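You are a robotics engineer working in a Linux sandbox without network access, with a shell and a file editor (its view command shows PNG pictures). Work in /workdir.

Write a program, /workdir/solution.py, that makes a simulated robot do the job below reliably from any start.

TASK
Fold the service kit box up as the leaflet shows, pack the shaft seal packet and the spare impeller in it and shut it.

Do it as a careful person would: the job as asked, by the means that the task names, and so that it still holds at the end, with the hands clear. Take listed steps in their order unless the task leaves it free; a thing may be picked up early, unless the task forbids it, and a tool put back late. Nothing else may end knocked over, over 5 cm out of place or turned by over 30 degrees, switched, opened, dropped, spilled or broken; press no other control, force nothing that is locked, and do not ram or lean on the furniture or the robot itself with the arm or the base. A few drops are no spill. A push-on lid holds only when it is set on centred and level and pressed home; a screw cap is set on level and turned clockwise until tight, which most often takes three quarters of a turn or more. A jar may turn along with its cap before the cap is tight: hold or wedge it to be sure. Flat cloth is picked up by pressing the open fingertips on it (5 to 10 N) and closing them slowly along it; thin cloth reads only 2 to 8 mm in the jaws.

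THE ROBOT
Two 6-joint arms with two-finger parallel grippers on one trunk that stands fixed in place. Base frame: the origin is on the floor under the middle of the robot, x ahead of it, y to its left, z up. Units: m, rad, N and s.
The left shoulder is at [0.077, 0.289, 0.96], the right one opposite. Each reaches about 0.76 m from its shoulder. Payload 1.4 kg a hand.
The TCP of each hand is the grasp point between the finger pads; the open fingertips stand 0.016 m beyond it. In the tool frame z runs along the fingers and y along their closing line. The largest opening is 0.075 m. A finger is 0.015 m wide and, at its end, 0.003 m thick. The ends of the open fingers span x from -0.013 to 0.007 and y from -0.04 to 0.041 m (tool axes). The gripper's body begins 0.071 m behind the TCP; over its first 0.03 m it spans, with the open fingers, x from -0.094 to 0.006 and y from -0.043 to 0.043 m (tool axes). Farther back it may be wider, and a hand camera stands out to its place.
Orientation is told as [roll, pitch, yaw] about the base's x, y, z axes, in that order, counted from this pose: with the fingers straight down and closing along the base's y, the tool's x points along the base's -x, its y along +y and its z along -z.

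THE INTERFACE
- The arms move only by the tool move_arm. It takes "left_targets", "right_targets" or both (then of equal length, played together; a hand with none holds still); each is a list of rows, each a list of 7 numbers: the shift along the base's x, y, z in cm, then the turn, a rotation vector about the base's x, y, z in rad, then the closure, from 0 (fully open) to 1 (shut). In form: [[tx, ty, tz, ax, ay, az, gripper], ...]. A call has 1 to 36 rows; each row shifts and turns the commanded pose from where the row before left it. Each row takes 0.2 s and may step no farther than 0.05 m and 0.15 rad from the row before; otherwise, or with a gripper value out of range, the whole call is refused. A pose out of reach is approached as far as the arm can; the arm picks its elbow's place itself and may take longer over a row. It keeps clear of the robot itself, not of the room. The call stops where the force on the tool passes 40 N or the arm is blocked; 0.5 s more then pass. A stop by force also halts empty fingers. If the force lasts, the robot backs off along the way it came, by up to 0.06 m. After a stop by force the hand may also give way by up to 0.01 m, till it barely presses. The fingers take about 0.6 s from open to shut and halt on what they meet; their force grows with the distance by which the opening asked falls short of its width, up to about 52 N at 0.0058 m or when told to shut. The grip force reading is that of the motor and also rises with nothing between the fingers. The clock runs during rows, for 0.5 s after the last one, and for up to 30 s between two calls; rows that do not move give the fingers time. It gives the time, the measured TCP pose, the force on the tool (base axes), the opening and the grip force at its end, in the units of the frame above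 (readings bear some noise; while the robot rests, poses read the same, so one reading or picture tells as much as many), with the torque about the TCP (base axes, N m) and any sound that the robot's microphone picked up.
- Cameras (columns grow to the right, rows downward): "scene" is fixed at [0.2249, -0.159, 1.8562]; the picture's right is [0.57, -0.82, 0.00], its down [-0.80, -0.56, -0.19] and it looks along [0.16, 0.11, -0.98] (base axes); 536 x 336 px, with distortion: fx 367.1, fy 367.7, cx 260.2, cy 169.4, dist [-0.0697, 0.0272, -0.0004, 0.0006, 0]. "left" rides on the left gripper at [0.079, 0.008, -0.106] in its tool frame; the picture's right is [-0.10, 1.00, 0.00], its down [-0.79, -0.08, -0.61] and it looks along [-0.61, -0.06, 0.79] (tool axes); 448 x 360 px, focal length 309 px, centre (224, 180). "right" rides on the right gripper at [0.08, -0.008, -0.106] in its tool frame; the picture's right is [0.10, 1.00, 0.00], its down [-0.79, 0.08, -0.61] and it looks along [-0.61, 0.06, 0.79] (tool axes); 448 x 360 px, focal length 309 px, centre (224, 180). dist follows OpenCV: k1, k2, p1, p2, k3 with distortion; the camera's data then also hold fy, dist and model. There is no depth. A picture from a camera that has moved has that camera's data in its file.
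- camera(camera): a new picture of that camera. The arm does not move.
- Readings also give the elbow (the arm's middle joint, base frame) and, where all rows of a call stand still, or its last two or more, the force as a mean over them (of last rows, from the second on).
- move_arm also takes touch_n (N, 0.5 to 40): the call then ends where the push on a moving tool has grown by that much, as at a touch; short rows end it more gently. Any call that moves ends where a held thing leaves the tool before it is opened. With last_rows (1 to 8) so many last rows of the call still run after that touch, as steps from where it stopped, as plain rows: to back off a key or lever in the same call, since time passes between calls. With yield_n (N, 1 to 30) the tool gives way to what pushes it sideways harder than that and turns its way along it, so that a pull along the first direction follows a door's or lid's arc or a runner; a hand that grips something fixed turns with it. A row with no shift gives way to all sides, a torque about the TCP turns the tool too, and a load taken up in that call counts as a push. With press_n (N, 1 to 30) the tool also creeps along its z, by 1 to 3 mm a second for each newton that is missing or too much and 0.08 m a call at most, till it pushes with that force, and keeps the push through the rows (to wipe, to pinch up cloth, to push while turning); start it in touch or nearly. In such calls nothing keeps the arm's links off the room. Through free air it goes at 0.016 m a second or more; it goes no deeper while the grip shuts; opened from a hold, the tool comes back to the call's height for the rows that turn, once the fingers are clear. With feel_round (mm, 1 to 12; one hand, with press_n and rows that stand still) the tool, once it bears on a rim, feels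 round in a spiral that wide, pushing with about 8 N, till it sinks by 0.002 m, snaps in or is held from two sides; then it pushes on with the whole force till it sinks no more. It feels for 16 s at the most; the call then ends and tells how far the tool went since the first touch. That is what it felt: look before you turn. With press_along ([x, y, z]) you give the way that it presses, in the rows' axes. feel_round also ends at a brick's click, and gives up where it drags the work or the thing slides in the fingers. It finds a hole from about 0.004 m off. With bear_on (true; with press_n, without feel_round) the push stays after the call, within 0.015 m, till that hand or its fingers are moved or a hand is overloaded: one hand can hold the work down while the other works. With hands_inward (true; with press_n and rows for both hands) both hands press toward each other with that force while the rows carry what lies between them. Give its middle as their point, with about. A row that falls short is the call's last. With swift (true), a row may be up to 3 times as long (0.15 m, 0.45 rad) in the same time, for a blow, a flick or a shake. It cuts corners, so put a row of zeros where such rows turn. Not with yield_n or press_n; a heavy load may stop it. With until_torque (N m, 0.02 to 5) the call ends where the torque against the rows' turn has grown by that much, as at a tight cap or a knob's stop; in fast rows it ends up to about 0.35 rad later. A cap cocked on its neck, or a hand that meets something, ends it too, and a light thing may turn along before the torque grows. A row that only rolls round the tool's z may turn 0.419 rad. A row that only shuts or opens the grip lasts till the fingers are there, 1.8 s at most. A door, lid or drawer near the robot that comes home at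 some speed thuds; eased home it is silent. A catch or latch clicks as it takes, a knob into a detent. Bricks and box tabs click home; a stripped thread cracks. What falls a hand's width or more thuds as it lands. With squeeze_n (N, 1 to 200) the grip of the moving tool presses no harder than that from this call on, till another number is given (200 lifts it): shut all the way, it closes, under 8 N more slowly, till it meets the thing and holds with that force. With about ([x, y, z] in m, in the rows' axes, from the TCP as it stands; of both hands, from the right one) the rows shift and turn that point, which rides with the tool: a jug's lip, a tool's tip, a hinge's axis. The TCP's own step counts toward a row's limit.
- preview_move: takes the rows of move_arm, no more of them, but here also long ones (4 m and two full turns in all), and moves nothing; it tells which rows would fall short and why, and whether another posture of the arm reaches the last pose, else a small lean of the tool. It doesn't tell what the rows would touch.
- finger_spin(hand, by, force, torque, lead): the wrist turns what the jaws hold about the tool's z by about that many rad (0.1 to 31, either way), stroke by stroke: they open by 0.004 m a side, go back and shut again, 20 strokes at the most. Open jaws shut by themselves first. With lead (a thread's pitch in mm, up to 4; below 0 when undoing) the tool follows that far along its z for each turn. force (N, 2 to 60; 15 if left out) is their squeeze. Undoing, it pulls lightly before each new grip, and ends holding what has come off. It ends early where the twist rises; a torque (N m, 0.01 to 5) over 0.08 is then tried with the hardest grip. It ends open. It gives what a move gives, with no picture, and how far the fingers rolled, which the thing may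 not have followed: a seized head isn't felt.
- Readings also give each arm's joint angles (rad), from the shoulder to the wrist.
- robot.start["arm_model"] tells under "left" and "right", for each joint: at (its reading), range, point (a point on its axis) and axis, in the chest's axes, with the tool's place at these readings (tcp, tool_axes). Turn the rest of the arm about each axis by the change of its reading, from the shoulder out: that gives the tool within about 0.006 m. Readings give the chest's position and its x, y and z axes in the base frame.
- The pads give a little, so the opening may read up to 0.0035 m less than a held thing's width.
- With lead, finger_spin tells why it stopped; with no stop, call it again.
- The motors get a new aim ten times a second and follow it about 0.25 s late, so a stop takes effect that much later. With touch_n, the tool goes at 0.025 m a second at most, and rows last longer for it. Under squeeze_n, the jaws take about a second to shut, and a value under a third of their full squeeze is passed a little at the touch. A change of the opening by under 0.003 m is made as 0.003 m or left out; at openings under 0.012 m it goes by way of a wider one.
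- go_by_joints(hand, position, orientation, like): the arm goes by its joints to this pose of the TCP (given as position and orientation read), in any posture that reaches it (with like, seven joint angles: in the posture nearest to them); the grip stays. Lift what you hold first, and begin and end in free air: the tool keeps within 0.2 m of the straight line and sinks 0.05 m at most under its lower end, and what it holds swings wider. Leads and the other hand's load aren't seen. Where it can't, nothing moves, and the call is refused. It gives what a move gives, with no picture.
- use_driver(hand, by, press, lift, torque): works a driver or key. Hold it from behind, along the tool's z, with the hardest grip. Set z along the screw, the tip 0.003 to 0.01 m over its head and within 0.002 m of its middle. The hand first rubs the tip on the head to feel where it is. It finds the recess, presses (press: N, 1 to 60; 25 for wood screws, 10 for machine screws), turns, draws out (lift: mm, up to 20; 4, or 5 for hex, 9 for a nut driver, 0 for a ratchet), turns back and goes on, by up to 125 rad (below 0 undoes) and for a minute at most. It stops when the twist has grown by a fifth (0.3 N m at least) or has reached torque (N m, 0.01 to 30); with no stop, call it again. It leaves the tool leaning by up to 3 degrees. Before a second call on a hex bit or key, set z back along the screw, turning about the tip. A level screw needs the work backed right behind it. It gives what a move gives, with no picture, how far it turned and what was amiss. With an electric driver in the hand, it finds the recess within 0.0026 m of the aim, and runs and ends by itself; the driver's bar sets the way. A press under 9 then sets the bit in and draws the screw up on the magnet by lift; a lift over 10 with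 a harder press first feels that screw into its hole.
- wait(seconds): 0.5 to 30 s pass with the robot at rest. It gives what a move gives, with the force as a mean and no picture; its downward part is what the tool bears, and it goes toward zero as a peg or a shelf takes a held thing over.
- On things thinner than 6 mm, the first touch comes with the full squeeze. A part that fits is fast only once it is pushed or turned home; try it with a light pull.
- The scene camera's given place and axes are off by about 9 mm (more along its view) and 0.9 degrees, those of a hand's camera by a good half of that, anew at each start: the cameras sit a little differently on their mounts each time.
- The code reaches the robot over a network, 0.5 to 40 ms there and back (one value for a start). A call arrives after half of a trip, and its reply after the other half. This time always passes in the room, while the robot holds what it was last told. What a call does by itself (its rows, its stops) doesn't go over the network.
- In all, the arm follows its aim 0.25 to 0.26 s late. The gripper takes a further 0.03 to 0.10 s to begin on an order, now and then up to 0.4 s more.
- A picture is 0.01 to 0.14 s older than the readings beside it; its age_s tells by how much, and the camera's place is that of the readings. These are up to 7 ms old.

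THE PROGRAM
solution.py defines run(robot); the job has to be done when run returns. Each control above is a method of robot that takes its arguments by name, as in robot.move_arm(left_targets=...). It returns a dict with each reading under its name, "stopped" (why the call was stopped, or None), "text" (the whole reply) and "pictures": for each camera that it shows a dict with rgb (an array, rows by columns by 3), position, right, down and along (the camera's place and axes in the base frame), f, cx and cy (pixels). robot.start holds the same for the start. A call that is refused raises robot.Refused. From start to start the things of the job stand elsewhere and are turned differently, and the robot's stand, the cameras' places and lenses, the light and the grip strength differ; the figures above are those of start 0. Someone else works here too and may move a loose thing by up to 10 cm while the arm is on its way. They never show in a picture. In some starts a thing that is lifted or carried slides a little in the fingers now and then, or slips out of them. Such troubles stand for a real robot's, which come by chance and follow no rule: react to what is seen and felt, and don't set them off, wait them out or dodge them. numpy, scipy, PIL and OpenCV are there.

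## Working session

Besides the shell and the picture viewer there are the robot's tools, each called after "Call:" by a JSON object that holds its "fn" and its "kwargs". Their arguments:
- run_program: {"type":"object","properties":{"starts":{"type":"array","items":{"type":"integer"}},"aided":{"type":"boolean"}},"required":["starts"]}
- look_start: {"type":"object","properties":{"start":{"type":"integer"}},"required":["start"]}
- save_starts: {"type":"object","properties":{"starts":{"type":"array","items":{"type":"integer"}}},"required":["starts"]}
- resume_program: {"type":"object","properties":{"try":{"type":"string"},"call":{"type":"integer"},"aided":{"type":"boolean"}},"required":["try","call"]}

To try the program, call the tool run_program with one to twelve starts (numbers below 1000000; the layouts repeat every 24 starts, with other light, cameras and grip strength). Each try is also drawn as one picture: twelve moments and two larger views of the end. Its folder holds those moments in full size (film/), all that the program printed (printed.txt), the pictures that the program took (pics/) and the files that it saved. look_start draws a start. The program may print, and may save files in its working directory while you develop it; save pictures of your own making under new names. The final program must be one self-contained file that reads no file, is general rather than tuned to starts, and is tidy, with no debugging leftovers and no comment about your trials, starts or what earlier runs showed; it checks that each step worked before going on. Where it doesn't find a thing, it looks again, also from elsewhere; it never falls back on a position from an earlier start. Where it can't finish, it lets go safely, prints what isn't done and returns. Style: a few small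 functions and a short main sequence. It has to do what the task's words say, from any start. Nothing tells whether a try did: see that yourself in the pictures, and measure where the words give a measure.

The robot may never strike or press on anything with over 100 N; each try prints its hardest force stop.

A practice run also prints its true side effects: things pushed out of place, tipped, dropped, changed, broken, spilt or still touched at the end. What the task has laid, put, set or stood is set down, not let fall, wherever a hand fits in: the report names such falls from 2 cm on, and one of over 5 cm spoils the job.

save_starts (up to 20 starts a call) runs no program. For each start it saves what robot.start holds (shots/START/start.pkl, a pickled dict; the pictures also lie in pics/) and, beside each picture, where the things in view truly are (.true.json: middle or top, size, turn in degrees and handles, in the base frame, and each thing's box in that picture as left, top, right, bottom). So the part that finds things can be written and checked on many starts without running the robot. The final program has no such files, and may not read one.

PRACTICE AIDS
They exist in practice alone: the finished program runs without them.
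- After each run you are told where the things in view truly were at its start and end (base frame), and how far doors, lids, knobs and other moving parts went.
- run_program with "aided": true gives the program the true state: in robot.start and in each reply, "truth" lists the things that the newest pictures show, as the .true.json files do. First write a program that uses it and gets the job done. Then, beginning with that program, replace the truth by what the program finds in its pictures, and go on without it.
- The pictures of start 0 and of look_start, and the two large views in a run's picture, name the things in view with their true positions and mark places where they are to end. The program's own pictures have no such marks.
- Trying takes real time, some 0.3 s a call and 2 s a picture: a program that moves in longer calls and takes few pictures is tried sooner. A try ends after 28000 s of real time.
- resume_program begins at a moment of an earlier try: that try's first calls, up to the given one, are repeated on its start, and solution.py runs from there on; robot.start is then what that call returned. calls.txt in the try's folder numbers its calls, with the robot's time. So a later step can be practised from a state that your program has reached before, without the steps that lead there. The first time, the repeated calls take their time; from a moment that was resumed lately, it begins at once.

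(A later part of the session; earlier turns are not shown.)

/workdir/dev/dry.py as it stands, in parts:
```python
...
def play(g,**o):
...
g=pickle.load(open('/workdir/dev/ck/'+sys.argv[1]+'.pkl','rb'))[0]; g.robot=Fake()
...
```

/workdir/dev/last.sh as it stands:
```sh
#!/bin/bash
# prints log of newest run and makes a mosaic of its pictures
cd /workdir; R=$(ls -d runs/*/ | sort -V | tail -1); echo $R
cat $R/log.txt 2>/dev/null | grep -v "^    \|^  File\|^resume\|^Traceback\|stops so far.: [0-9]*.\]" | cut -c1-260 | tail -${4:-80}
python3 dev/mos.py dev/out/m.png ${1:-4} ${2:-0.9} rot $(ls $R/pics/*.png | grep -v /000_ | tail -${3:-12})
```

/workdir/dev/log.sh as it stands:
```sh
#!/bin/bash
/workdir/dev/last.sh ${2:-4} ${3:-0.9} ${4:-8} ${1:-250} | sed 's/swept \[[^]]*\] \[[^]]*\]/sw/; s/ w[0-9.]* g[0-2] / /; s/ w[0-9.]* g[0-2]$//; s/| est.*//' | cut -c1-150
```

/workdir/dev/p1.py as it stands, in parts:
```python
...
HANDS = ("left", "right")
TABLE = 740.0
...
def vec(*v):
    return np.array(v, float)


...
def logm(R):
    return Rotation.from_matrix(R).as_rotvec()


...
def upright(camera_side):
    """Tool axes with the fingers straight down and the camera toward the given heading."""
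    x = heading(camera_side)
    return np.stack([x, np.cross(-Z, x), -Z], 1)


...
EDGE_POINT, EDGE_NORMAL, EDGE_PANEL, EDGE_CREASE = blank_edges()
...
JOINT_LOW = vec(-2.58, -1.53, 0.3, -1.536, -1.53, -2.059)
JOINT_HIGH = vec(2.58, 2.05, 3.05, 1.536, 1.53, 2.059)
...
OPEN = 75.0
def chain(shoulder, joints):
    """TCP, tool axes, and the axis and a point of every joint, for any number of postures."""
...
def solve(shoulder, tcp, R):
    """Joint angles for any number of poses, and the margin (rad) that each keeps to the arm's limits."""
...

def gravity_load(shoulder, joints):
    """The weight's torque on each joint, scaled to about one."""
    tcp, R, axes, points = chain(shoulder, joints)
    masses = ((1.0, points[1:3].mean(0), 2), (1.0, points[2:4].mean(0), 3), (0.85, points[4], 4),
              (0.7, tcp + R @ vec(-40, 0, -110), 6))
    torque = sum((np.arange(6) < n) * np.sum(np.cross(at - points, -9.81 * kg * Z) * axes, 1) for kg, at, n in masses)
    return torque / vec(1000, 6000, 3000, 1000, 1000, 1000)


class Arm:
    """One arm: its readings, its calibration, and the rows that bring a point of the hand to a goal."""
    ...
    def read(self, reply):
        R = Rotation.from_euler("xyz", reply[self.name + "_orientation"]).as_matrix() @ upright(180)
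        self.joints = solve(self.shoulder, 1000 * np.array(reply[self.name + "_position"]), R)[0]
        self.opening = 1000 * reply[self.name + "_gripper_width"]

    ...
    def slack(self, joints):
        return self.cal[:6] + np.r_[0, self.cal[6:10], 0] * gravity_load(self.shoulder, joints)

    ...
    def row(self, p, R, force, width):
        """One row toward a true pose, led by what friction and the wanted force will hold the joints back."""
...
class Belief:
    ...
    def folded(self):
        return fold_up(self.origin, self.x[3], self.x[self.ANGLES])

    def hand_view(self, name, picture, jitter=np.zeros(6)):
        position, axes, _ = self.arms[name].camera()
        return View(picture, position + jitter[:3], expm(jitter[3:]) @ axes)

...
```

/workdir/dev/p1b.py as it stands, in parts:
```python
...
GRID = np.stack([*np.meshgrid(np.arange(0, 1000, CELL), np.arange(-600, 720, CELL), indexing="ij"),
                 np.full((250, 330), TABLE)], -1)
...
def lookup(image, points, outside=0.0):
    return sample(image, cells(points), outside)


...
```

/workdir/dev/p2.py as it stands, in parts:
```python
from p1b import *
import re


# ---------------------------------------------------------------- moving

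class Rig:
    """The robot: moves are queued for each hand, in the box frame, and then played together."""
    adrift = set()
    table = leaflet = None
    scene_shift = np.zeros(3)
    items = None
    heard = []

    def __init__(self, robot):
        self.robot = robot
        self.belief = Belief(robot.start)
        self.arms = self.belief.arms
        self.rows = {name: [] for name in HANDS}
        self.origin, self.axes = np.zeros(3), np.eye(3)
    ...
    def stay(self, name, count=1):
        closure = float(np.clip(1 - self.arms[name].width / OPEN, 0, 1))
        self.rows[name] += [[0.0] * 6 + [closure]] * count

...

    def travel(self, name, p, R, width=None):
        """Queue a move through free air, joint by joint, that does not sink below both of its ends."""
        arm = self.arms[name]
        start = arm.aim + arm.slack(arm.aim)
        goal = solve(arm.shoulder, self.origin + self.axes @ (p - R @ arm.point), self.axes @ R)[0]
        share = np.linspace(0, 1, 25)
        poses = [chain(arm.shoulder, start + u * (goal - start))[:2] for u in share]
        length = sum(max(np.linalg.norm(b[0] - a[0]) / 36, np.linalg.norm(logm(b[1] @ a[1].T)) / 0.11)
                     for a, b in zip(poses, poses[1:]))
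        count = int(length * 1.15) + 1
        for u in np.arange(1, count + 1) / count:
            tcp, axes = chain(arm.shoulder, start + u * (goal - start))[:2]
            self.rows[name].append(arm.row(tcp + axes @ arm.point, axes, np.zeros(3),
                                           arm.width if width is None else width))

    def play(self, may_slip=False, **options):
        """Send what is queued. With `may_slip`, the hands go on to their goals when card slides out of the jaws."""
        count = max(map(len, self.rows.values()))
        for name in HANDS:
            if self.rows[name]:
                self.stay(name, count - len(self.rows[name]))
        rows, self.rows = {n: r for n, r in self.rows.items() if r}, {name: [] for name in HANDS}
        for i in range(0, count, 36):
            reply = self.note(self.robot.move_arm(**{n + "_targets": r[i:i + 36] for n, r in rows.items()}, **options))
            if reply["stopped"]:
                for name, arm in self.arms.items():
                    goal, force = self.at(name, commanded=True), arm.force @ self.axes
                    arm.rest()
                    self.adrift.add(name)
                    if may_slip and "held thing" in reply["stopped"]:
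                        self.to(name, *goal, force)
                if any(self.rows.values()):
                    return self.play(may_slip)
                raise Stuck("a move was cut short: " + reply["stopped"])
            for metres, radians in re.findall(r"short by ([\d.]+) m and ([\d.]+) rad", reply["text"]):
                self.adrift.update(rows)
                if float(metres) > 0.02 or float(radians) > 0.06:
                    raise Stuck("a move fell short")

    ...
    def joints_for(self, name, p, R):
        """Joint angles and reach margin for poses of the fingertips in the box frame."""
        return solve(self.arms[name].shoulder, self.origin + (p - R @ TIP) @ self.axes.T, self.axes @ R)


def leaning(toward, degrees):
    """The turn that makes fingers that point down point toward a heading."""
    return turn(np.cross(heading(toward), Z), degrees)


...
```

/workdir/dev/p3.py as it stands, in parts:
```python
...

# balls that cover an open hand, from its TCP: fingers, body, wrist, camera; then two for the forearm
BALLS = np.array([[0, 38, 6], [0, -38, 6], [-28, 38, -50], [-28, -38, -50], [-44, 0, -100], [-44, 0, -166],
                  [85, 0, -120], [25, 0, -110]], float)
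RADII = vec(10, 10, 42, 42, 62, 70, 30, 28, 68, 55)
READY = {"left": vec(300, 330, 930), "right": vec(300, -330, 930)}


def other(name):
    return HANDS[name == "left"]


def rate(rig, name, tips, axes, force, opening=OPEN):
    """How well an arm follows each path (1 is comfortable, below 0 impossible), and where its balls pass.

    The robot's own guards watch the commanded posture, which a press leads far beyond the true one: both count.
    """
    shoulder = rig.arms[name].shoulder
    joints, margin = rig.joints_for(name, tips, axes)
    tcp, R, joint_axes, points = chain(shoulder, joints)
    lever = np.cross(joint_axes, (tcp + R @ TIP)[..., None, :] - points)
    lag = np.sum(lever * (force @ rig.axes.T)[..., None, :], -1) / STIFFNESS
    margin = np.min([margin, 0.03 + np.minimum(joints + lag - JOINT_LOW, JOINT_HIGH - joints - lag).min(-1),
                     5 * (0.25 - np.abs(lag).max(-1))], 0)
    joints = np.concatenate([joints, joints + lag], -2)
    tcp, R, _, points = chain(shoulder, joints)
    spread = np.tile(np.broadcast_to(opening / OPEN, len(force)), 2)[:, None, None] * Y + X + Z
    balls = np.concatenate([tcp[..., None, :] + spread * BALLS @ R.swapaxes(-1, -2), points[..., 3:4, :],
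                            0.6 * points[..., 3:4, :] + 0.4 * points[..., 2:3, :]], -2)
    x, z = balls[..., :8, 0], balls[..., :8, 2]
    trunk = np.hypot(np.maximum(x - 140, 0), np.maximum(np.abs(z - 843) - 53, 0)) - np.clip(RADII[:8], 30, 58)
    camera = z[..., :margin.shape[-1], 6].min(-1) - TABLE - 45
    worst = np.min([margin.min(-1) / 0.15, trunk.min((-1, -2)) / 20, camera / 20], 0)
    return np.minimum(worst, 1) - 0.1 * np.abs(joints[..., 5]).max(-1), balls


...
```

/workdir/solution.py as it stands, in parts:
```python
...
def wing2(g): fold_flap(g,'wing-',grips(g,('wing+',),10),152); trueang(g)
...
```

View /workdir/runs/096_start21/film.png

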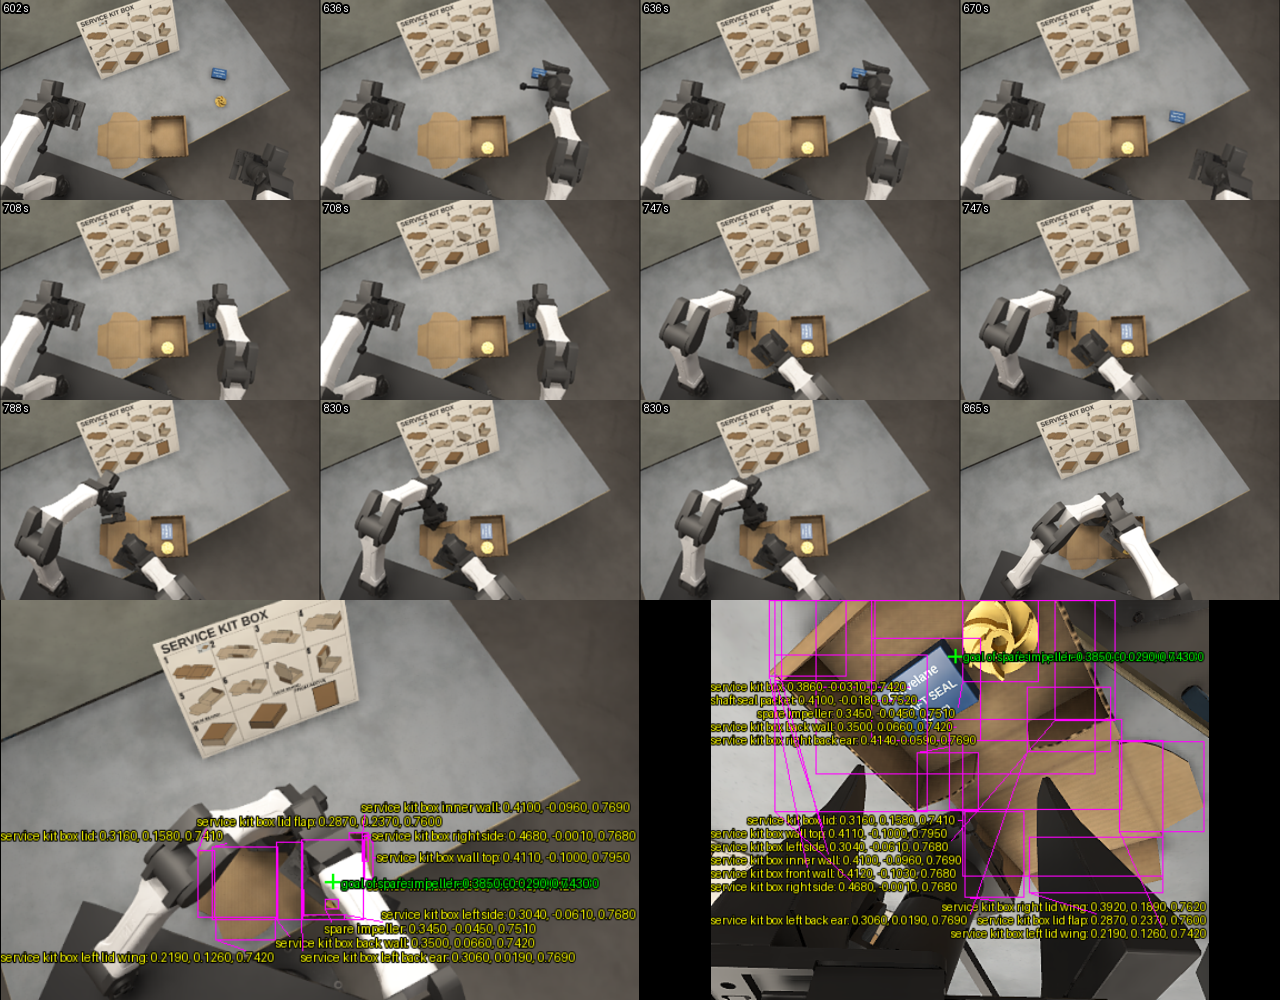

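```bash
cd /workdir; cat dev/p1b.py; cat dev/p4.py
```

```text
from p1 import *


# ---------------------------------------------------------------- the table seen from above

CELL = 4.0
GRID = np.stack([*np.meshgrid(np.arange(0, 1000, CELL), np.arange(-600, 720, CELL), indexing="ij"),
                 np.full((250, 330), TABLE)], -1)


def cells(points):
    """Column and row in the grid."""
    return ((points[..., :2] - GRID[0, 0, :2]) / CELL)[..., ::-1]


def disc(radius):
    return cv2.getStructuringElement(cv2.MORPH_ELLIPSE, (2 * int(radius) + 1,) * 2)


def grown(mask, radius):
    return cv2.dilate(mask.astype(np.uint8), disc(radius)) > 0


def blobs(mask, smallest_radius):
    """The connected parts of a mask, largest first, without what is thin."""
    count, labels, stats, _ = cv2.connectedComponentsWithStats(
        cv2.morphologyEx(mask.astype(np.uint8), cv2.MORPH_OPEN, disc(smallest_radius)))
    return [labels == 1 + i for i in np.argsort(-stats[1:, cv2.CC_STAT_AREA])[:12]]


def filled(mask):
    """The convex hull of a mask."""
    hull = np.zeros(mask.shape, np.uint8)
    if mask.any():
        cv2.fillConvexPoly(hull, cv2.convexHull(cv2.findNonZero(mask.astype(np.uint8))), 1)
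    return hull > 0


def distance_to(mask):
    return CELL * cv2.distanceTransform((~mask).astype(np.uint8), cv2.DIST_L2, 5)


def tones(view):
    """Warmth (red over blue) and lightness of every pixel, as logarithms."""
    level = np.log(gaussian_filter(view.rgb, (0.7, 0.7, 0)) + 4)
    return level[..., 0] - level[..., 2], level.mean(2)


def table_tone(warmth, lightness):
    """Warmth and lightness of the table, which is the coolest large and bright area."""
    bright = lightness > np.percentile(lightness, 90) - 0.6
    counts, edges = np.histogram(warmth[bright], np.arange(-0.6, 1, 0.01))
    counts = gaussian_filter(counts.astype(float), 1.5)
    peaks = (counts >= np.roll(counts, 1)) & (counts >= np.roll(counts, -1)) & (counts > 0.3 * counts.max())
    tone = edges[peaks.argmax()] + 0.005
    return tone, np.median(lightness[bright & (np.abs(warmth - tone) < 0.03)])


SIZES = {"packet": vec(70, 50, 18), "impeller": vec(54, 54, 16)}


def box_hulls(origin, yaw, angles):
    """The corners of every panel."""
    return [np.c_[corners, np.full(len(corners), CARD)] @ R.T + t
            for R, t, (corners, _, _) in zip(*fold_up(vec(*origin[:2], TABLE), yaw, angles)[:2], OUTLINES)]


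def item_hulls(item, origin, yaw):
    """The corners of the packet, or points round the impeller's two rims."""
    if item == "packet":
        rim = np.array([heading(a) for a in (45, 135, 225, 315)]) * SIZES[item] / np.sqrt(2)
    else:
        rim = np.array([heading(a) for a in range(0, 360, 30)]) * SIZES[item] / 2
    return [vec(*origin[:2], TABLE) + np.r_[rim, rim + SIZES[item] * Z] @ turn(Z, yaw).T]


def silhouette(hulls, eye=1e7 * Z):
    """The grid cells that convex pieces hide from an eye, or else that lie under them."""
    mask = np.zeros(GRID.shape[:2], np.uint8)
    for hull in hulls:
        ray = hull - eye
        spots = cells(eye + ray * (TABLE - eye[2]) / np.minimum(ray[:, 2:], -10))
        cv2.fillConvexPoly(mask, cv2.convexHull(np.round(16 * spots).astype(np.int32)), 1, shift=4)
    return mask > 0


def lookup(image, points, outside=0.0):
    return sample(image, cells(points), outside)


class Overview:
    """A picture laid out on the table's plane, in tones relative to the table's own."""

    def __init__(self, view, height, arms, bare):
        self.eye = view.position - (height - TABLE) * Z
        uv = view.project(GRID + (height - TABLE) * Z)
        hidden = covered(view, [hull for arm in arms for hull in hand_hulls(arm)], 4)
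        self.seen = (sample(hidden.astype(np.float32), uv, 1) < 0.5) & ((GRID - self.eye) @ view.axes[:, 2] > 30)
        warmth, lightness = (sample(image, uv) for image in tones(view))
        if bare is None or np.sum(bare & self.seen) < 300:
            bare = (GRID[..., 0] > 300) & (GRID[..., 0] < 750) & (np.abs(GRID[..., 1]) < 400)
        tone = table_tone(warmth[bare & self.seen], lightness[bare & self.seen]) if np.any(bare & self.seen) else (0, 0)
        self.warmth, self.lightness = warmth - tone[0], lightness - tone[1]

    def match(self, evidence, hulls, origin, yaws, within):
        """The place and yaw at which a thing's silhouette covers the most evidence, and how much of it agrees."""
        column, row = np.clip(np.round(cells(origin)), 0, vec(*GRID.shape[1::-1]) - 1).astype(int)
        origin, best = GRID[row, column], (-np.inf,)
        near = np.pad((np.linalg.norm(GRID - origin, axis=2) < within)[1:-1, 1:-1], 1)
        for yaw in yaws:
            shape = silhouette(hulls(origin, yaw), self.eye)
            kernel = 2 * shape.astype(np.float32) - grown(shape, 4)
            rows, columns = np.nonzero(kernel)
            top, left = rows.min(initial=row), columns.min(initial=column)
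            kernel = kernel[top:rows.max(initial=row) + 1, left:columns.max(initial=column) + 1]
            response = cv2.filter2D(evidence.astype(np.float32), -1, kernel, anchor=(int(column - left), int(row - top)),
                                    borderType=cv2.BORDER_CONSTANT)
            i, j = np.unravel_index(np.where(near, response, -np.inf).argmax(), near.shape)
            if response[i, j] > best[0]:
                best = response[i, j], yaw, GRID[i, j] + CELL * vec(peak(*response[i - 1:i + 2, j]), peak(*response[i, j - 1:j + 2]), 0)
        _, yaw, place = best
        shape = silhouette(hulls(place, yaw), self.eye)
        return place, yaw, np.sum(evidence[shape] > 0.3) / max(np.sum(shape & self.seen), 0.4 * shape.sum(), 1)

    def find_box(self, origin, yaws, angles, within):
        card = np.where(self.lightness > -1.2, np.clip((self.warmth - 0.33) / 0.1, -1, 1), -0.3) * self.seen
        return self.match(card, lambda place, yaw: box_hulls(place, yaw, angles), origin, yaws, within)

    def find_item(self, item, origin, allowed, within):
        """The blue packet or the brass impeller."""
        colour = -self.warmth - 0.06 if item == "packet" else self.warmth - 0.05
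        evidence = np.clip(colour / 0.08, 0, 1) * (self.seen & allowed)
        for reach in (within, 30):
            origin, yaw, agrees = self.match(evidence, lambda place, yaw: item_hulls(item, place, yaw), origin,
                                             range(0, 180 if item == "packet" else 1, 4), reach)
        return origin, yaw, agrees

    def find_furniture(self, box):
        """The table's top and the standing leaflet, given the cells that the box hides."""
        lit = self.seen & (self.lightness > -0.6)
        bare = blobs(lit & (np.abs(self.warmth) < 0.06) | box, 3)
        cream = blobs(lit & (self.warmth > 0.08) & ~grown(box, 5) & filled(bare[0] | (GRID[..., 0] > 600)), 3)
        return filled(bare[0]), filled(cream[0]) if cream and cream[0].sum() > 600 else np.zeros_like(box)
from p3 import *

# ---------------------------------------------------------------- the packet and the impeller

LEANS = np.arange(-10, 46, 5)
PACKED = {"packet": vec(31, 3, CARD), "impeller": vec(-41, 3, CARD)}


def see_item(rig, item, camera, within):
    """Look for an item on the table round its last known place, and tell whether it was seen."""
    overview = rig.overview(camera)
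    allowed = ~grown(~rig.table, 2) & ~grown(rig.box_cells(overview.eye) | rig.leaflet, 2)
    place, yaw, agrees = overview.find_item(item, rig.items[item][0], allowed, within)
    print("see", item, camera, place[:2], yaw, round(agrees, 2))
    if agrees > 0.6:
        rig.items[item] = place, yaw
    return agrees > 0.6


def find_item(rig, item):
    """Look from above, and then with each hand from several places."""
    withdraw(rig, *HANDS)
    if see_item(rig, item, "scene", 1000):
        return
    for name, x, y in (("right", 400, -250), ("right", 520, -200), ("right", 470, -50), ("left", 480, 150)):
        rig.travel(name, rig.local(vec(x, y, 920)), rig.axes.T @ upright(180), width=OPEN)
        rig.stay(name)
        rig.play()
        seen = see_item(rig, item, name, 1000)
        withdraw(rig, name)
        if seen:
            return
    raise Stuck(f"the {item} is not to be seen")


def item_place(rig, item):
    return rig.local(rig.items[item][0]) * [1, 1, 0]


def free_room(rig, item, keep_clear):
    """For each grid cell, the distance to the table's edge or to whatever else is there."""
    others = [hull for n, pose in rig.items.items() if n != item for hull in item_hulls(n, *pose)]
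    return distance_to(~rig.table | rig.leaflet | rig.box_cells() | silhouette(others) | keep_clear)


def grasp_paths(rig, item, name, places, sides):
    """For each place, camera side and lean: the fingertips' place, the tool axes, and a score for going down there."""
    axes = np.array([[leaning(side, -lean) @ upright(side) for lean in LEANS] for side in sides])
    tips = places[:, None, None] + 7 * axes[..., 2] / -axes[..., 2:, 2] + (7 + 6 * np.abs(axes[..., 2:, 0])) * Z
    axes = np.broadcast_to(axes, tips.shape + (3,))
    score = rate(rig, name, tips[..., None, :] + [0 * Z, 70 * Z], np.stack([axes] * 2, -3), np.zeros((2, 3)))[0]
    others = [rig.local(item_hulls(n, *pose)[0]) for n, pose in rig.items.items() if n != item]
    points = np.concatenate([raised_card(rig)] + [hull[hull[:, 2] > 8] for hull in others])
    room = np.array([clearance(points, t, a, 66) for t, a in zip(tips, axes)])
    return tips, axes, score - np.abs(LEANS - 10) / 150 - np.maximum(1.5 - room / 4, 0)


def plan_carry(rig, item, goals, goal_sides, goal_cost):
    """The best hand, and its poses for picking up and for setting down, which share one lean."""
    yaw = rig.items[item][1] - rig.belief.x[3]
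    sides = (yaw, yaw + 180) if item == "packet" else range(0, 360, 15)
    best = (-np.inf,)
    for name in HANDS:
        *pick, first = grasp_paths(rig, item, name, item_place(rig, item)[None], sides)
        *put, second = grasp_paths(rig, item, name, goals, goal_sides)
        second = second - np.reshape(goal_cost, (-1, 1, 1))
        for k in range(len(LEANS)):
            i, j = (np.unravel_index(s[..., k].argmax(), s.shape[:2]) + (k,) for s in (first, second))
            score = min(first[i], second[j]) + 0.1 * (first[i] + second[j])
            if score > best[0]:
                best = score, name, [a[i] for a in pick], [a[j] for a in put], goals[j[0]]
    return best


def pick_up(rig, item, name, tip, axes):
    """Close the jaws on the item with the fingertips down on the table, and lift it a little."""
    rig.to(name, tip + 28 * Z, axes)
    rig.to(name, tip, force=-1.5 * Z, speed=40)
    rig.stay(name)
    rig.play()
    rig.debug("down", name)
    if rig.at(name)[0][2] > tip[2] + 9:
        raise Stuck(f"a finger came down on the {item}")
    rig.to(name, force=0 * Z)
    rig.jaws(name, 0)
    rig.play(squeeze_n=20)
    rig.debug("gripped", name)
    if abs(rig.arms[name].opening - SIZES[item][1]) > 9:
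        raise Stuck(f"the {item} is not in the jaws")
    rig.to(name, tip + 25 * Z)


def set_down(rig, item, name, tip, axes):
    """Lower the item till it bears, and let go."""
    rig.to(name, tip + 14 * Z, axes)
    rig.to(name, tip, force=-2.5 * Z, speed=25)
    rig.stay(name, 2)
    rig.play()
    rig.debug("set", name)
    if abs(rig.arms[name].opening - SIZES[item][1]) > 9:
        raise Stuck(f"the {item} has slipped out")
    rig.to(name, force=0 * Z)
    rig.jaws(name, 66)
    rig.to(name, tip + 80 * Z)
    rig.play()


def carry(rig, item, goals, goal_sides, goal_cost=0):
    """Take an item to the best of the goals, low over the table. Tells whether any could be reached."""
    for _ in range(5):
        score, name, (tip, axes), put, goal = plan_carry(rig, item, goals, goal_sides, goal_cost)
        print("carry", item, name, round(score, 2), tip, axes[:, 2] * 10, put[0], put[1][:, 0] * 10)
        if score < 0.25:
            return False
        rig.arms[name].point = TIP
        if np.linalg.norm(rig.at(name)[0] - tip - 65 * Z) < 14 and np.linalg.norm(logm(rig.at(name)[1] @ axes.T)) < 0.4:
            break
        withdraw(rig, other(name))
        rig.travel(name, tip + 65 * Z, axes, width=OPEN)
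        rig.stay(name)
        rig.play()
        if not see_item(rig, item, name, 130):
            find_item(rig, item)
    else:
        raise Stuck(f"the {item} could not be closed in on")
    pick_up(rig, item, name, tip, axes)
    share = np.linspace(0, 1, 30)[:, None]
    over_card = cdist((tip + share * (put[0] - tip))[:, :2], raised_card(rig)[:-1, :2]).min(1, initial=999) < 70
    if over_card.any():
        rig.to(name, tip + share[max(over_card.argmax() - 1, 0)] * (put[0] - tip) + 25 * Z, speed=100)
        rig.to(name, rig.at(name, commanded=True)[0] + 48 * Z)
    rig.travel(name, put[0] + (73 if over_card.any() else 25) * Z, put[1])
    rig.stay(name)
    rig.play()
    rig.debug("carried", name)
    set_down(rig, item, name, *put)
    turned = logm(put[1] @ axes.T)[2] / DEG
    rig.items[item] = rig.origin + rig.axes @ goal, rig.items[item][1] + turned
    rig.debug("left", name)
    withdraw(rig, name)
    return True


def draw_in(rig, item):
    """Press a fingertip on an item that is too far off to be gripped, and draw it nearer."""
    room, best = free_room(rig, item, False), (-np.inf,)
    for name, roll, lean, toward, far in product(HANDS, (90, -90), (50, 56, 62, 68), range(-60, 61, 15), (50, 90, 130, 170)):
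        place, shoulder = rig.items[item][0], rig.arms[name].shoulder
        radial = np.angle(complex(*(place - shoulder)[:2]), deg=True)
        path = place - np.linspace(0.3, 1, 6)[:, None] * far * heading(radial + toward)
        axes = rig.axes.T @ leaning(radial, lean) @ upright(radial + roll)
        tips = rig.local(np.array([place, path[-1]])) + SIZES[item] * Z + axes @ (TIP - finger(-Z, axes, OPEN))
        score = (rate(rig, name, tips, np.array([axes] * 2), np.array([-5 * Z] * 2))[0] - lean / 200
                 - max(np.linalg.norm((path[-1] - shoulder)[:2]) - 530, 0) / 80 - max(50 - lookup(room, path).min(), 0) / 5)
        if score > best[0]:
            best = score, name, axes, rig.local(path[-1]) - rig.local(place)
    score, name, axes, shift = best
    print("draw", item, name, round(score, 2), shift)
    rig.arms[name].point = finger(-Z, axes, OPEN)
    rig.travel(name, item_place(rig, item) + 75 * Z + 0.2 * shift, axes, width=OPEN)
    rig.stay(name)
    rig.play()
    before = item_place(rig, item)
    if see_item(rig, item, name, 130) and np.linalg.norm(item_place(rig, item) - before) < 35:
        top = item_place(rig, item) + SIZES[item] * Z
        rig.to(name, top + 25 * Z)
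        rig.to(name, top, speed=30)
        rig.to(name, force=-5 * Z)
        rig.to(name, force=2 * unit(shift) - 5 * Z)
        rig.to(name, top + shift, speed=40)
        rig.to(name, force=-5 * Z)
        rig.play()
        rig.debug("drawn", name)
    withdraw(rig, name)
    find_item(rig, item)


def park(rig, item, keep_clear=False):
    """Put an item on a free spot that the right hand reaches with ease."""
    for _ in range(4):
        room = free_room(rig, item, keep_clear)[::5, ::5]
        spots = GRID[::5, ::5]
        cost = (np.maximum(np.linalg.norm((spots - rig.arms["right"].shoulder)[..., :2], axis=2) - 480, 0) / 200
                + np.linalg.norm(spots - rig.items[item][0], axis=2) / 1500 + np.maximum(62 - room, 0) / 25)
        best = np.argsort(cost, None)[:6]
        if carry(rig, item, rig.local(spots.reshape(-1, 3)[best]) * [1, 1, 0], range(0, 360, 30), cost.flat[best] / 2):
            return
        draw_in(rig, item)
    raise Stuck(f"the {item} could not be moved")


def pack(rig, item):
    for _ in range(3):
        if carry(rig, item, PACKED[item][None], (0, 180)):
            return
        park(rig, item)
    raise Stuck(f"the {item} could not be packed")
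```

```bash
cd /workdir; python3 - <<'E'
import re
p=open('dev/p2.py').read()
old=p[p.index("    def travel(self"):p.index("    def play(self")]
new='''    def room(self, balls):
        """How far the balls of an arm keep from the robot's trunk and from the leaflet."""
        x, z = balls[..., :8, 0], balls[..., :8, 2]
        trunk = np.hypot(np.maximum(x - 140, 0), np.maximum(np.abs(z - 843) - 53, 0)) - np.clip(RADII[:8], 30, 58)
        leaflet = lookup(self.leaflet_distance, balls, 999) - RADII
        return np.minimum(trunk.min(-1), leaflet.min(-1))

    def travel(self, name, p, R, width=None):
        """Queue a move through free air, joint by joint, bent as needed to keep high and clear of everything."""
        arm, mate = self.arms[name], self.arms[other(name)]
        start = arm.aim + arm.slack(arm.aim)
        goal = solve(arm.shoulder, self.origin + self.axes @ (p - R @ arm.point), self.axes @ R)[0]

        def path(bulge, count):
            u = np.linspace(0, 1, count + 1)[:, None]
            return start + u * (goal - start) + 4 * u * (1 - u) * bulge[..., None, :]

        joints = path(BULGES, 14)
        balls = balls_of(arm.shoulder, joints, arm.opening)
        fixed = balls_of(mate.shoulder, np.array([mate.joints, mate.sent]), mate.opening).reshape(-1, 3)
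        card = self.belief.outline()[::5]
        card = card[card[:, 2] > TABLE + 20]
        gaps = cdist(balls.reshape(-1, 3), np.r_[fixed, card]) - np.r_[RADII, RADII, np.zeros(len(card))]
        room = np.concatenate([gaps.min(1).reshape(balls.shape[:-1]) - RADII, balls[..., 2] - RADII - TABLE - 50,
                               self.room(balls)[..., None],
                               300 * np.minimum(joints - JOINT_LOW, JOINT_HIGH - joints)], -1)
        wanted = np.minimum(np.minimum(room[0, 0], room[0, -1]) - 3, 35)
        bulge = BULGES[(np.maximum(wanted - room, 0).max(1).sum(1) + 15 * np.linalg.norm(BULGES, axis=1)).argmin()]
        tcp, axes = chain(arm.shoulder, path(bulge, 24))[:2]
        pace = np.maximum(np.linalg.norm(np.diff(tcp, axis=0), axis=1) / 42,
                          np.linalg.norm(logm(axes[1:] @ axes[:-1].swapaxes(1, 2)), axis=1) / 0.125)
        for tcp, axes in zip(*chain(arm.shoulder, path(bulge, int(24 * pace.max()) + 1)[1:])[:2]):
            self.rows[name].append(arm.row(tcp + axes @ arm.point, axes, np.zeros(3), arm.width if width is None else width))

'''
p=p.replace(old,new)
p=p.replace("import re\n","import re\nfrom scipy.spatial.distance import cdist\nBULGES = np.random.default_rng(0).normal(size=(240, 6)) * np.linspace(0, 0.45, 240)[:, None]\n")
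p=p.replace("    table = leaflet = None\n","    table = leaflet = None\n    leaflet_distance = np.full(GRID.shape[:2], 999.0)\n")
open('dev/p2.py','w').write(p)

p=open('dev/p3.py').read()
a=p.index("# balls that cover an open hand"); b=p.index("def rate(")
p=p[:a]+'READY = {"left": vec(300, 330, 930), "right": vec(300, -330, 930)}\n\n\n'+p[b:]
old=p[p.index("    tcp, R, _, points = chain(shoulder, joints)\n    spread"):p.index("    return np.minimum(worst, 1)")]
new='''    balls = balls_of(shoulder, joints, np.tile(np.broadcast_to(opening, len(force)), 2)[:, None, None])
    camera = balls[..., :margin.shape[-1], 6, 2].min(-1) - TABLE - 45
    worst = np.min([margin.min(-1) / 0.15, rig.room(balls).min(-1) / 20, camera / 20], 0)
'''
p=p.replace(old,new)
open('dev/p3.py','w').write(p)

p=open('dev/p1.py').read()
p=p.replace('''def gravity_load(''','''# balls that cover an open hand, from its TCP: fingers, body, wrist, camera; then two for the forearm
BALLS = np.array([[0, 38, 6], [0, -38, 6], [-28, 38, -50], [-28, -38, -50], [-44, 0, -100], [-44, 0, -166],
                  [85, 0, -120], [25, 0, -110]], float)
RADII = vec(10, 10, 42, 42, 62, 70, 30, 28, 68, 55)


def other(name):
    return HANDS[name == "left"]


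def balls_of(shoulder, joints, opening):
    tcp, R, _, points = chain(shoulder, joints)
    hand = tcp[..., None, :] + (opening / OPEN * Y + X + Z) * BALLS @ R.swapaxes(-1, -2)
    return np.concatenate([hand, points[..., 3:4, :], 0.6 * points[..., 3:4, :] + 0.4 * points[..., 2:3, :]], -2)


def gravity_load(''')
p=p.replace('''    def hand_view(''','''    def outline(self):
        rotations, shifts = self.folded()[:2]
        return np.einsum("nij,nj->ni", rotations[EDGE_PANEL], EDGE_POINT) + shifts[EDGE_PANEL]

    def hand_view(''')
open('dev/p1.py','w').write(p)
E
time python3 dev/dry.py 095_start21_wing1 wing2 back shut | uniq -c | head -30
```

```text
      1 right [ 0.2  0.8 29.6] (0, 180, 0, -28) hold [ 82.  202.   18.5] [ 0.   3.4 -9.4] [0.  9.4 3.4]
      1 look 1
      1 == wing2 0.7
      1 left [  0.6   0.1 134.4] (35, 180, -12) hold [-86.5  -9.6  26.5] [ 0.   6.4 -7.7] [-0.  -7.7 -6.4]
      1 look 1
      1 left 0.91 (0, 180, 0, -27)
      1 == back 0.6
      1 left 0.9 (0, 180, 0, -27)
      1 right 0.99 (0, 0, 0, -30)
      2 look 1
      1 == shut 0.5
real	0m2.259s
user	0m2.156s
sys	0m0.248s
```

Call:
{"fn": "resume_program", "kwargs": {"try": "095_start21", "call": 404, "aided": true}}

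```text
start 21: the program ran to its end; ended at 930 s after 31 calls; force stops 0; side effects: kit box right dust is still touched; picture: runs/097_start21/film.png
truly, at the start (base frame, m): service kit box middle [0.501, 0.055, 0.741], turned 19.0 degrees; shaft seal packet middle [0.767, -0.179, 0.749], turned -83.0 degrees; service kit box inside top [0.5, 0.056, 0.743], turned 19.0 degrees; spare impeller middle [0.632, -0.221, 0.748], turned -42.0 degrees; service kit box lid flap middle [0.407, 0.334, 0.741], turned to 0.0 degrees (shut 90.0, open 0.0); service kit box left front ear middle [0.426, -0.079, 0.741], turned to -0.0 degrees (shut 90.0, open 0.0); service kit box lid middle [0.436, 0.245, 0.741], turned to 0.0 degrees (shut 90.0, open 0.0); service kit box left side middle [0.393, 0.018, 0.741], turned to -0.0 degrees (shut 90.0, open 0.0); service kit box left lid wing middle [0.339, 0.216, 0.741], turned to 0.0 degrees (shut 90.0, open 0.0); service kit box right lid wing middle [0.532, 0.281, 0.741], turned to 0.0 degrees (shut 90.0, open 0.0); service kit box inner wall middle [0.552, -0.1, 0.741], turned to -0.0 degrees (shut 90.0, open 0.0); service kit box wall top middle [0.543, -0.072, 0.741], turned to -0.0 degrees (shut 90.0, open 0.0); service kit box front wall middle [0.534, -0.043, 0.741], turned to -0.0 degrees (shut 90.0, open 0.0); service kit box left back ear middle [0.361, 0.116, 0.741], turned to 0.0 degrees (shut 90.0, open 0.0); service kit box back wall middle [0.468, 0.152, 0.741], turned to -0.0 degrees (shut 90.0, open 0.0); service kit box right back ear middle [0.575, 0.188, 0.741], turned to 0.0 degrees (shut 90.0, open 0.0)
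truly, at the end (base frame, m): service kit box middle [0.385, -0.031, 0.742], turned 20.0 degrees; shaft seal packet middle [0.408, -0.019, 0.752], turned -160.0 degrees; service kit box inside top [0.384, -0.03, 0.743], turned 20.0 degrees; spare impeller middle [0.343, -0.044, 0.751], turned -27.0 degrees; service kit box right lid wing middle [0.391, 0.189, 0.762], turned to 90.4 degrees (shut 90.0, open 0.0); service kit box lid middle [0.315, 0.158, 0.741], turned to 0.0 degrees (shut 90.0, open 0.0); service kit box lid flap middle [0.286, 0.236, 0.76], turned to 55.9 degrees (shut 90.0, open 0.0); service kit box right back ear middle [0.413, 0.059, 0.769], turned to 86.4 degrees (shut 90.0, open 0.0); service kit box back wall middle [0.349, 0.066, 0.741], turned to -0.1 degrees (shut 90.0, open 0.0); service kit box left lid wing middle [0.218, 0.125, 0.742], turned to 0.0 degrees (shut 90.0, open 0.0); service kit box left back ear middle [0.305, 0.018, 0.769], turned to 88.6 degrees (shut 90.0, open 0.0); service kit box right side middle [0.467, -0.001, 0.768], turned to 88.9 degrees (shut 90.0, open 0.0); service kit box left side middle [0.303, -0.061, 0.768], turned to 88.9 degrees (shut 90.0, open 0.0); service kit box inner wall middle [0.409, -0.096, 0.769], turned to 94.2 degrees (shut 90.0, open 0.0); service kit box wall top middle [0.41, -0.1, 0.795], turned to 85.0 degrees (shut 90.0, open 0.0); service kit box front wall middle [0.412, -0.103, 0.768], turned to 89.5 degrees (shut 90.0, open 0.0)
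truly, parts that move: service kit box lid flap turns from 90 (shut) to 0 (open) degrees: 0 at the start, 0 to 56 on the way, 55.9 at the end; service kit box left front ear turns from 90 (shut) to 0 (open) degrees: -0 at the start, -0 to 89.6 on the way, 89.6 at the end; service kit box lid turns from 90 (shut) to 0 (open) degrees: 0 at the start, -0.2 to 0.1 on the way, 0 at the end; service kit box left side turns from 90 (shut) to 0 (open) degrees: -0 at the start, -0 to 88.9 on the way, 88.9 at the end; service kit box left lid wing turns from 90 (shut) to 0 (open) degrees: 0 at the start, 0 to 0 on the way, 0 at the end; service kit box right lid wing turns from 90 (shut) to 0 (open) degrees: 0 at the start, 0 to 96 on the way, 90.4 at the end; service kit box inner wall turns from 90 (shut) to 0 (open) degrees: -0 at the start, -0 to 94.2 on the way, 94.2 at the end; service kit box wall top turns from 90 (shut) to 0 (open) degrees: -0 at the start, -0 to 85 on the way, 85 at the end
```

```bash
cd /workdir; dev/log.sh 60
```

```text
runs/097_start21/
right [ 0.2  0.8 29.6] (0, 180, 0, -28) hold [ 82.  202.   18.5] [ 0.   3.4 -9.4] [0.  9.4 3.4]
408 nipped l:81,203,15 P-0,0,-0 w2.3 g29 box[385 -31 741] 20 t0 fl=56 fe-=90 s-=89 w+=90 in=94 tp=85 fr=90 be-=89 be+=86 s+=89 fe+=90
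409 hold 0.74 l:80,201,13 P0,1,-9 w2.3 g29
   ! 410 ['right hand out of reach, approached as far as the arm can: row 16 (row 16: the arm would meet the other arm; short by 0.01 m and 0.035 rad)
look 0.89
412 at edge r:-152,39,103 P-3,28,114
415 lifted r:-135,-118,157 P-11,37,109
416 at edge r:-151,39,100 P1,27,113
   ! 417 ['right hand out of reach, approached as far as the arm can: row 3 (row 3: the arm would meet the other arm; short by 0.012 m and 0.017 rad)'
419 lifted r:-137,40,105 P12,0,-17
   ! 420 ["right hand out of reach, approached as far as the arm can: row 6 (row 6: the arm would meet the robot's body; short by 0.012 m and 0.0 rad)
420 at edge r:-211,20,93 P29,33,99
423 lifted r:-268,-150,149 P40,42,122
   ! 424 ["right hand out of reach, approached as far as the arm can: row 5 (row 5: the arm would meet the robot's body; short by 0.018 m and 0.017 ra
424 at edge r:-318,-167,135 P163,155,488
   ! 425 ["right hand out of reach, approached as far as the arm can: row 6 (row 6: the arm would meet the robot's body; short by 0.011 m and 0.0 rad)
428 lifted r:-314,-218,188 P28,-19,-66
   ! 429 ["right hand out of reach, approached as far as the arm can: row 3 (row 3: the arm would meet the robot's body; short by 0.009 m and 0.035 ra
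430 at edge r:-327,-219,179 P232,215,649
   ! 431 ['right hand out of reach, approached as far as the arm can: row 29 (row 29: joint 6 at its end (1 is at the shoulder); short by 0.013 m and 
   ! 432 ['right hand out of reach, approached as far as the arm can: row 2 (row 2: joint 6 at its end (1 is at the shoulder); short by 0.017 m and 0.
434 lifted r:-420,-483,204 P117,29,189
   ! 435 ['right hand out of reach, approached as far as the arm can: row 2 (row 2: joint 6 at its end (1 is at the shoulder); short by 0.021 m and 0.
p1.Stuck: a move fell short

435 failed l:82,198,13 P-2,1,-9 w2.3 g29 r:-434,-485,203 P333,189,714 box[385 -31 742] 20 t0 fl=56 fe-=90 s-=89 w+=90 in=94 tp=85 fr=90 be-=89 be+=86 
```

```bash
cd /workdir; grep -a -m1 -A0 "! 410" runs/097_start21/log.txt; cat > /tmp/a.py <<'E'
import sys; sys.argv=['x','095_start21_wing1']
exec(open('/workdir/dev/dry.py').read())
from p1 import *
row0=Arm.row; log=[]
def row(s,*a):
    r=row0(s,*a); log.append((s.name,s.sent.copy(),g.arms[other(s.name)].sent.copy())); return r
Arm.row=row
tr=Rig.travel
def travel(s,*a,**k):
    log.clear(); tr(s,*a,**k)
    if a[0]=='right':
        for i,(n,j,o) in enumerate(log):
            A=balls_of(s.arms['right'].shoulder,j,75); B=balls_of(s.arms['left'].shoulder,o,3)
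            d=cdist(A,B)-RADII-RADII[:,None]; print(i+1,d.min().round(),np.unravel_index(d.argmin(),d.shape),j*57.3,A[5],A[8])
        print(chain(s.arms['left'].shoulder,o)[3],B); raise SystemExit
Rig.travel=travel
S.wing2(g)
E
python3 /tmp/a.py | sed 's/np.int64//g'
```

```text
   ! 410 ['right hand out of reach, approached as far as the arm can: row 16 (row 16: the arm would meet the other arm; short by 0.01 m and 0.035 rad)']
right [ 0.2  0.8 29.6] (0, 180, 0, -28) hold [ 82.  202.   18.5] [ 0.   3.4 -9.4] [0.  9.4 3.4]
1 256.0 ((2), (8)) [  0.1 -10.3 121.3  56.    0.4   0. ] [ 299.6 -299.5 1115.7] [ 282.9 -299.5 1188.1]
2 238.0 ((2), (8)) [  6.1  -9.2 120.4  58.5   3.    3.7] [ 299.7 -274.2 1114.5] [ 286.6 -275.6 1187.7]
3 224.0 ((2), (8)) [ 11.9  -8.5 119.7  60.8   5.3   6.9] [ 296.  -250.3 1114.8] [ 285.9 -252.4 1188.4]
4 213.0 ((2), (8)) [ 17.4  -7.7 118.9  62.9   7.5   9.7] [ 291.2 -227.5 1115.3] [ 283.9 -229.7 1189.2]
5 203.0 ((2), (8)) [ 22.7  -6.7 117.8  64.8   9.4  12.1] [ 285.7 -205.7 1115.8] [ 280.9 -207.7 1190. ]
6 194.0 ((2), (8)) [ 27.7  -5.5 116.5  66.6  11.2  14. ] [ 279.7 -184.8 1116.5] [ 277.  -186.1 1190.7]
7 185.0 ((4), (8)) [ 32.4  -4.  115.1  68.1  12.7  15.4] [ 273.3 -164.5 1117.2] [ 272.3 -165.  1191.4]
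8 174.0 ((4), (8)) [ 36.9  -2.4 113.4  69.5  14.1  16.5] [ 266.6 -144.7 1117.7] [ 267.  -144.3 1192. ]
9 162.0 ((5), (9)) [ 41.2  -0.6 111.6  70.7  15.2  17.1] [ 259.7 -125.3 1118.1] [ 261.2 -123.9 1192.3]
10 148.0 ((4), (9)) [ 45.2   1.4 109.6  71.6  16.1  17.2] [ 252.7 -106.2 1118.1] [ 255.  -103.7 1192.3]
11 134.0 ((4), (9)) [ 48.9   3.6 107.3  72.4  16.8  16.5] [ 245.7  -87.1 1117.8] [ 248.5  -83.7 1191.9]
12 121.0 ((4), (9)) [ 52.4   6.  104.9  73.1  17.3  15.4] [ 238.7  -68.1 1116.9] [ 241.7  -63.9 1191. ]
13 109.0 ((4), (9)) [ 55.6   8.6 102.3  73.5  17.6  14.3] [ 231.7  -49.  1115.4] [ 234.9  -44.2 1189.5]
14 97.0 ((4), (9)) [58.6 11.4 99.5 73.7 17.7 12.7] [ 224.9  -29.8 1113.2] [ 228.   -24.6 1187.2]
15 86.0 ((4), (9)) [61.3 14.4 96.5 73.8 17.4 10.7] [ 218.3  -10.6 1110. ] [ 221.1   -5.1 1184.1]
16 77.0 ((4), (9)) [63.8 17.6 93.4 73.4 16.4  8.2] [ 212.1    9.1 1105.8] [ 214.5   14.2 1179.9]
17 68.0 ((4), (9)) [66.  21.  90.  72.5 15.8  5.3] [ 206.4   29.2 1100.5] [ 208.2   33.5 1174.6]
18 62.0 ((4), (9)) [68.  24.6 86.4 72.  15.1  1.9] [ 201.    48.8 1093.9] [ 202.4   52.5 1168.1]
19 59.0 ((4), (9)) [69.7 28.4 82.7 71.3 14.2 -1.9] [ 196.2   68.2 1085.9] [ 197.2   71.2 1160.1]
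20 53.0 ((3), (9)) [71.2 32.4 78.7 70.5 13.  -6.1] [ 192.2   87.6 1076.3] [ 192.8   89.5 1150.6]
21 51.0 ((3), (9)) [ 72.4  36.6  74.6  69.4  11.7 -10.7] [ 189.2  106.7 1065.2] [ 189.3  107.4 1139.5]
22 54.0 ((3), (9)) [ 73.3  41.   70.3  68.1  10.2 -15.9] [ 187.3  125.3 1052.3] [ 187.1  124.5 1126.6]
23 64.0 ((3), (9)) [ 74.   45.5  65.8  66.7   8.4 -21.4] [ 186.8  143.3 1037.6] [ 186.1  140.8 1111.8]
24 70.0 ((5), (9)) [ 74.5  50.3  61.1  65.1   6.5 -27.4] [ 187.8  160.4 1021. ] [ 186.6  155.9 1095.1]
25 72.0 ((5), (9)) [ 74.7  55.3  56.2  63.3   4.3 -33.8] [ 190.5  176.3 1002.5] [ 188.7  169.7 1076.5]
[[  59.9  300.   960. ]
 [  77.2  289.9  960. ]
 [ 269.7  177.9 1101.7]
 [ 449.5   73.3  959.1]
 [ 432.2   83.3  887.9]
 [ 432.2   83.3  887.9]] [[ 399.9  175.9  739.6]
 [ 397.   175.1  739.7]
 [ 414.4  133.5  783.3]
 [ 411.5  132.7  783.4]
 [ 423.6  103.4  825.3]
 [ 432.2   83.4  887.6]
 [ 393.2  214.7  886.4]
 [ 407.2  163.1  857.3]
 [ 449.5   73.3  959.1]
 [ 377.6  115.1 1016.2]]
```

```bash
cd /workdir; cp solution.py dev/sol_lid.py; cat > solution.py <<'E'
import sys; sys.path.insert(0,'/workdir/dev')
from p5 import *
import pickle
def run(robot):
    g=Rig(robot); rng=np.random.default_rng(1); out=[]
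    g.origin=vec(0,0,TABLE); g.belief.x[:2]=900,0
    L,R=g.arms['left'],g.arms['right']
    for k in range(10):
        g.travel('right',vec(330,-330,190),leaning(0,15)@upright(180),width=OPEN); g.play()
        while 1:
            p=vec(rng.uniform(300,520),rng.uniform(-50,250),rng.uniform(60,100)); A=leaning(rng.uniform(0,360),rng.uniform(0,30))@upright(rng.uniform(0,360))
            if rate(g,'left',p[None],A[None],np.zeros((1,3)))[0]>0.5: break
        g.travel('left',p,A,width=OPEN); g.stay('left',3); g.play()
        for m in range(25):
            while 1:
                q=vec(rng.uniform(200,520),rng.uniform(-50,330),rng.uniform(60,160)); B=leaning(rng.uniform(0,360),rng.uniform(0,30))@upright(rng.uniform(0,360))
                if rate(g,'right',q[None],B[None],np.zeros((1,3)))[0]>0.3: break
            goal=g.joints_for('right',q,B)[0]
            path=R.sent+np.r_[0,np.linspace(0.3,1,36)][:,None]*(goal-R.sent)
            t,X_=chain(R.shoulder,path)[:2]
            rows=[[*map(float,(t[i+1]-t[i])/10),*map(float,logm(X_[i+1]@X_[i].T)),0.0] for i in range(36)]
            try: txt=robot.preview_move(right_targets=rows)['text']
            except robot.Refused as e: txt='REF '+str(e)
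            out.append((L.shoulder,R.shoulder,L.sent,path,txt))
    print(out[0][-1]); print(out[1][-1]); print(out[2][-1])
    pickle.dump(out,open('guard.pkl','wb'))
E
```

```text
(no output)
```

Call:
{"fn": "run_program", "kwargs": {"starts": [21], "aided": true}}

```text
start 21: the program crashed; ended at 35 s after 191 calls; force stops 0; side effects: none; picture: runs/098_start21/film.png
truly, at the start (base frame, m): service kit box middle [0.501, 0.055, 0.741], turned 19.0 degrees; shaft seal packet middle [0.767, -0.179, 0.749], turned -83.0 degrees; service kit box inside top [0.5, 0.056, 0.743], turned 19.0 degrees; spare impeller middle [0.632, -0.221, 0.748], turned -42.0 degrees; service kit box lid flap middle [0.407, 0.334, 0.741], turned to 0.0 degrees (shut 90.0, open 0.0); service kit box left front ear middle [0.426, -0.079, 0.741], turned to -0.0 degrees (shut 90.0, open 0.0); service kit box lid middle [0.436, 0.245, 0.741], turned to 0.0 degrees (shut 90.0, open 0.0); service kit box left side middle [0.393, 0.018, 0.741], turned to -0.0 degrees (shut 90.0, open 0.0); service kit box left lid wing middle [0.339, 0.216, 0.741], turned to 0.0 degrees (shut 90.0, open 0.0); service kit box right lid wing middle [0.532, 0.281, 0.741], turned to 0.0 degrees (shut 90.0, open 0.0); service kit box inner wall middle [0.552, -0.1, 0.741], turned to -0.0 degrees (shut 90.0, open 0.0); service kit box wall top middle [0.543, -0.072, 0.741], turned to -0.0 degrees (shut 90.0, open 0.0); service kit box front wall middle [0.534, -0.043, 0.741], turned to -0.0 degrees (shut 90.0, open 0.0); service kit box left back ear middle [0.361, 0.116, 0.741], turned to 0.0 degrees (shut 90.0, open 0.0); service kit box back wall middle [0.468, 0.152,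 0.741], turned to -0.0 degrees (shut 90.0, open 0.0); service kit box right back ear middle [0.575, 0.188, 0.741], turned to 0.0 degrees (shut 90.0, open 0.0)
truly, at the end (base frame, m): service kit box middle [0.501, 0.055, 0.741], turned 19.0 degrees; shaft seal packet middle [0.767, -0.179, 0.749], turned -83.0 degrees; service kit box inside top [0.5, 0.056, 0.743], turned 19.0 degrees; spare impeller middle [0.632, -0.221, 0.748], turned -42.0 degrees; service kit box back wall middle [0.468, 0.152, 0.741], turned to -0.0 degrees (shut 90.0, open 0.0); service kit box lid middle [0.436, 0.245, 0.741], turned to 0.0 degrees (shut 90.0, open 0.0); service kit box left back ear middle [0.361, 0.116, 0.741], turned to 0.0 degrees (shut 90.0, open 0.0); service kit box right back ear middle [0.575, 0.188, 0.741], turned to 0.0 degrees (shut 90.0, open 0.0); service kit box left lid wing middle [0.339, 0.216, 0.741], turned to 0.0 degrees (shut 90.0, open 0.0); service kit box right lid wing middle [0.532, 0.281, 0.741], turned to 0.0 degrees (shut 90.0, open 0.0); service kit box left side middle [0.393, 0.018, 0.741], turned to -0.0 degrees (shut 90.0, open 0.0); service kit box right side middle [0.608, 0.091, 0.741], turned to -0.0 degrees (shut 90.0, open 0.0); service kit box lid flap middle [0.407, 0.334, 0.741], turned to 0.0 degrees (shut 90.0, open 0.0); service kit box front wall middle [0.534, -0.043, 0.741], turned to -0.0 degrees (shut 90.0, open 0.0); service kit box left front ear middle [0.426, -0.079, 0.741], turned to -0.0 degrees (shut 90.0, open 0.0); service kit box right front ear middle [0.64, -0.007, 0.741], turned to -0.0 degrees (shut 90.0, open 0.0)
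truly, parts that move: service kit box lid flap turns from 90 (shut) to 0 (open) degrees: 0 at the start, 0 to 0 on the way, 0 at the end; service kit box left front ear turns from 90 (shut) to 0 (open) degrees: -0 at the start, -0 to -0 on the way, -0 at the end; service kit box lid turns from 90 (shut) to 0 (open) degrees: 0 at the start, 0 to 0 on the way, 0 at the end; service kit box left side turns from 90 (shut) to 0 (open) degrees: -0 at the start, -0 to -0 on the way, -0 at the end; service kit box left lid wing turns from 90 (shut) to 0 (open) degrees: 0 at the start, 0 to 0 on the way, 0 at the end; service kit box right lid wing turns from 90 (shut) to 0 (open) degrees: 0 at the start, 0 to 0 on the way, 0 at the end; service kit box inner wall turns from 90 (shut) to 0 (open) degrees: -0 at the start, -0 to -0 on the way, -0 at the end; service kit box wall top turns from 90 (shut) to 0 (open) degrees: -0 at the start, -0 to -0 on the way, -0 at the end
Traceback (most recent call last):
  File "solution.py", line 13, in run
    g.travel('left',p,A,width=OPEN); g.stay('left',3); g.play()
                                                       ~~~~~~^^
  File "/workdir/dev/p2.py", line 104, in play
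    reply = self.note(self.robot.move_arm(**{n + "_targets": r[i:i + 36] for n, r in rows.items()}, **options))
                      ~~~~~~~~~~~~~~~~~~~^^^^^^^^^^^^^^^^^^^^^^^^^^^^^^^^^^^^^^^^^^^^^^^^^^^^^^^^^^^^^^^^^^^^^
Refused: row 1 steps farther than a row can; nothing moved
```

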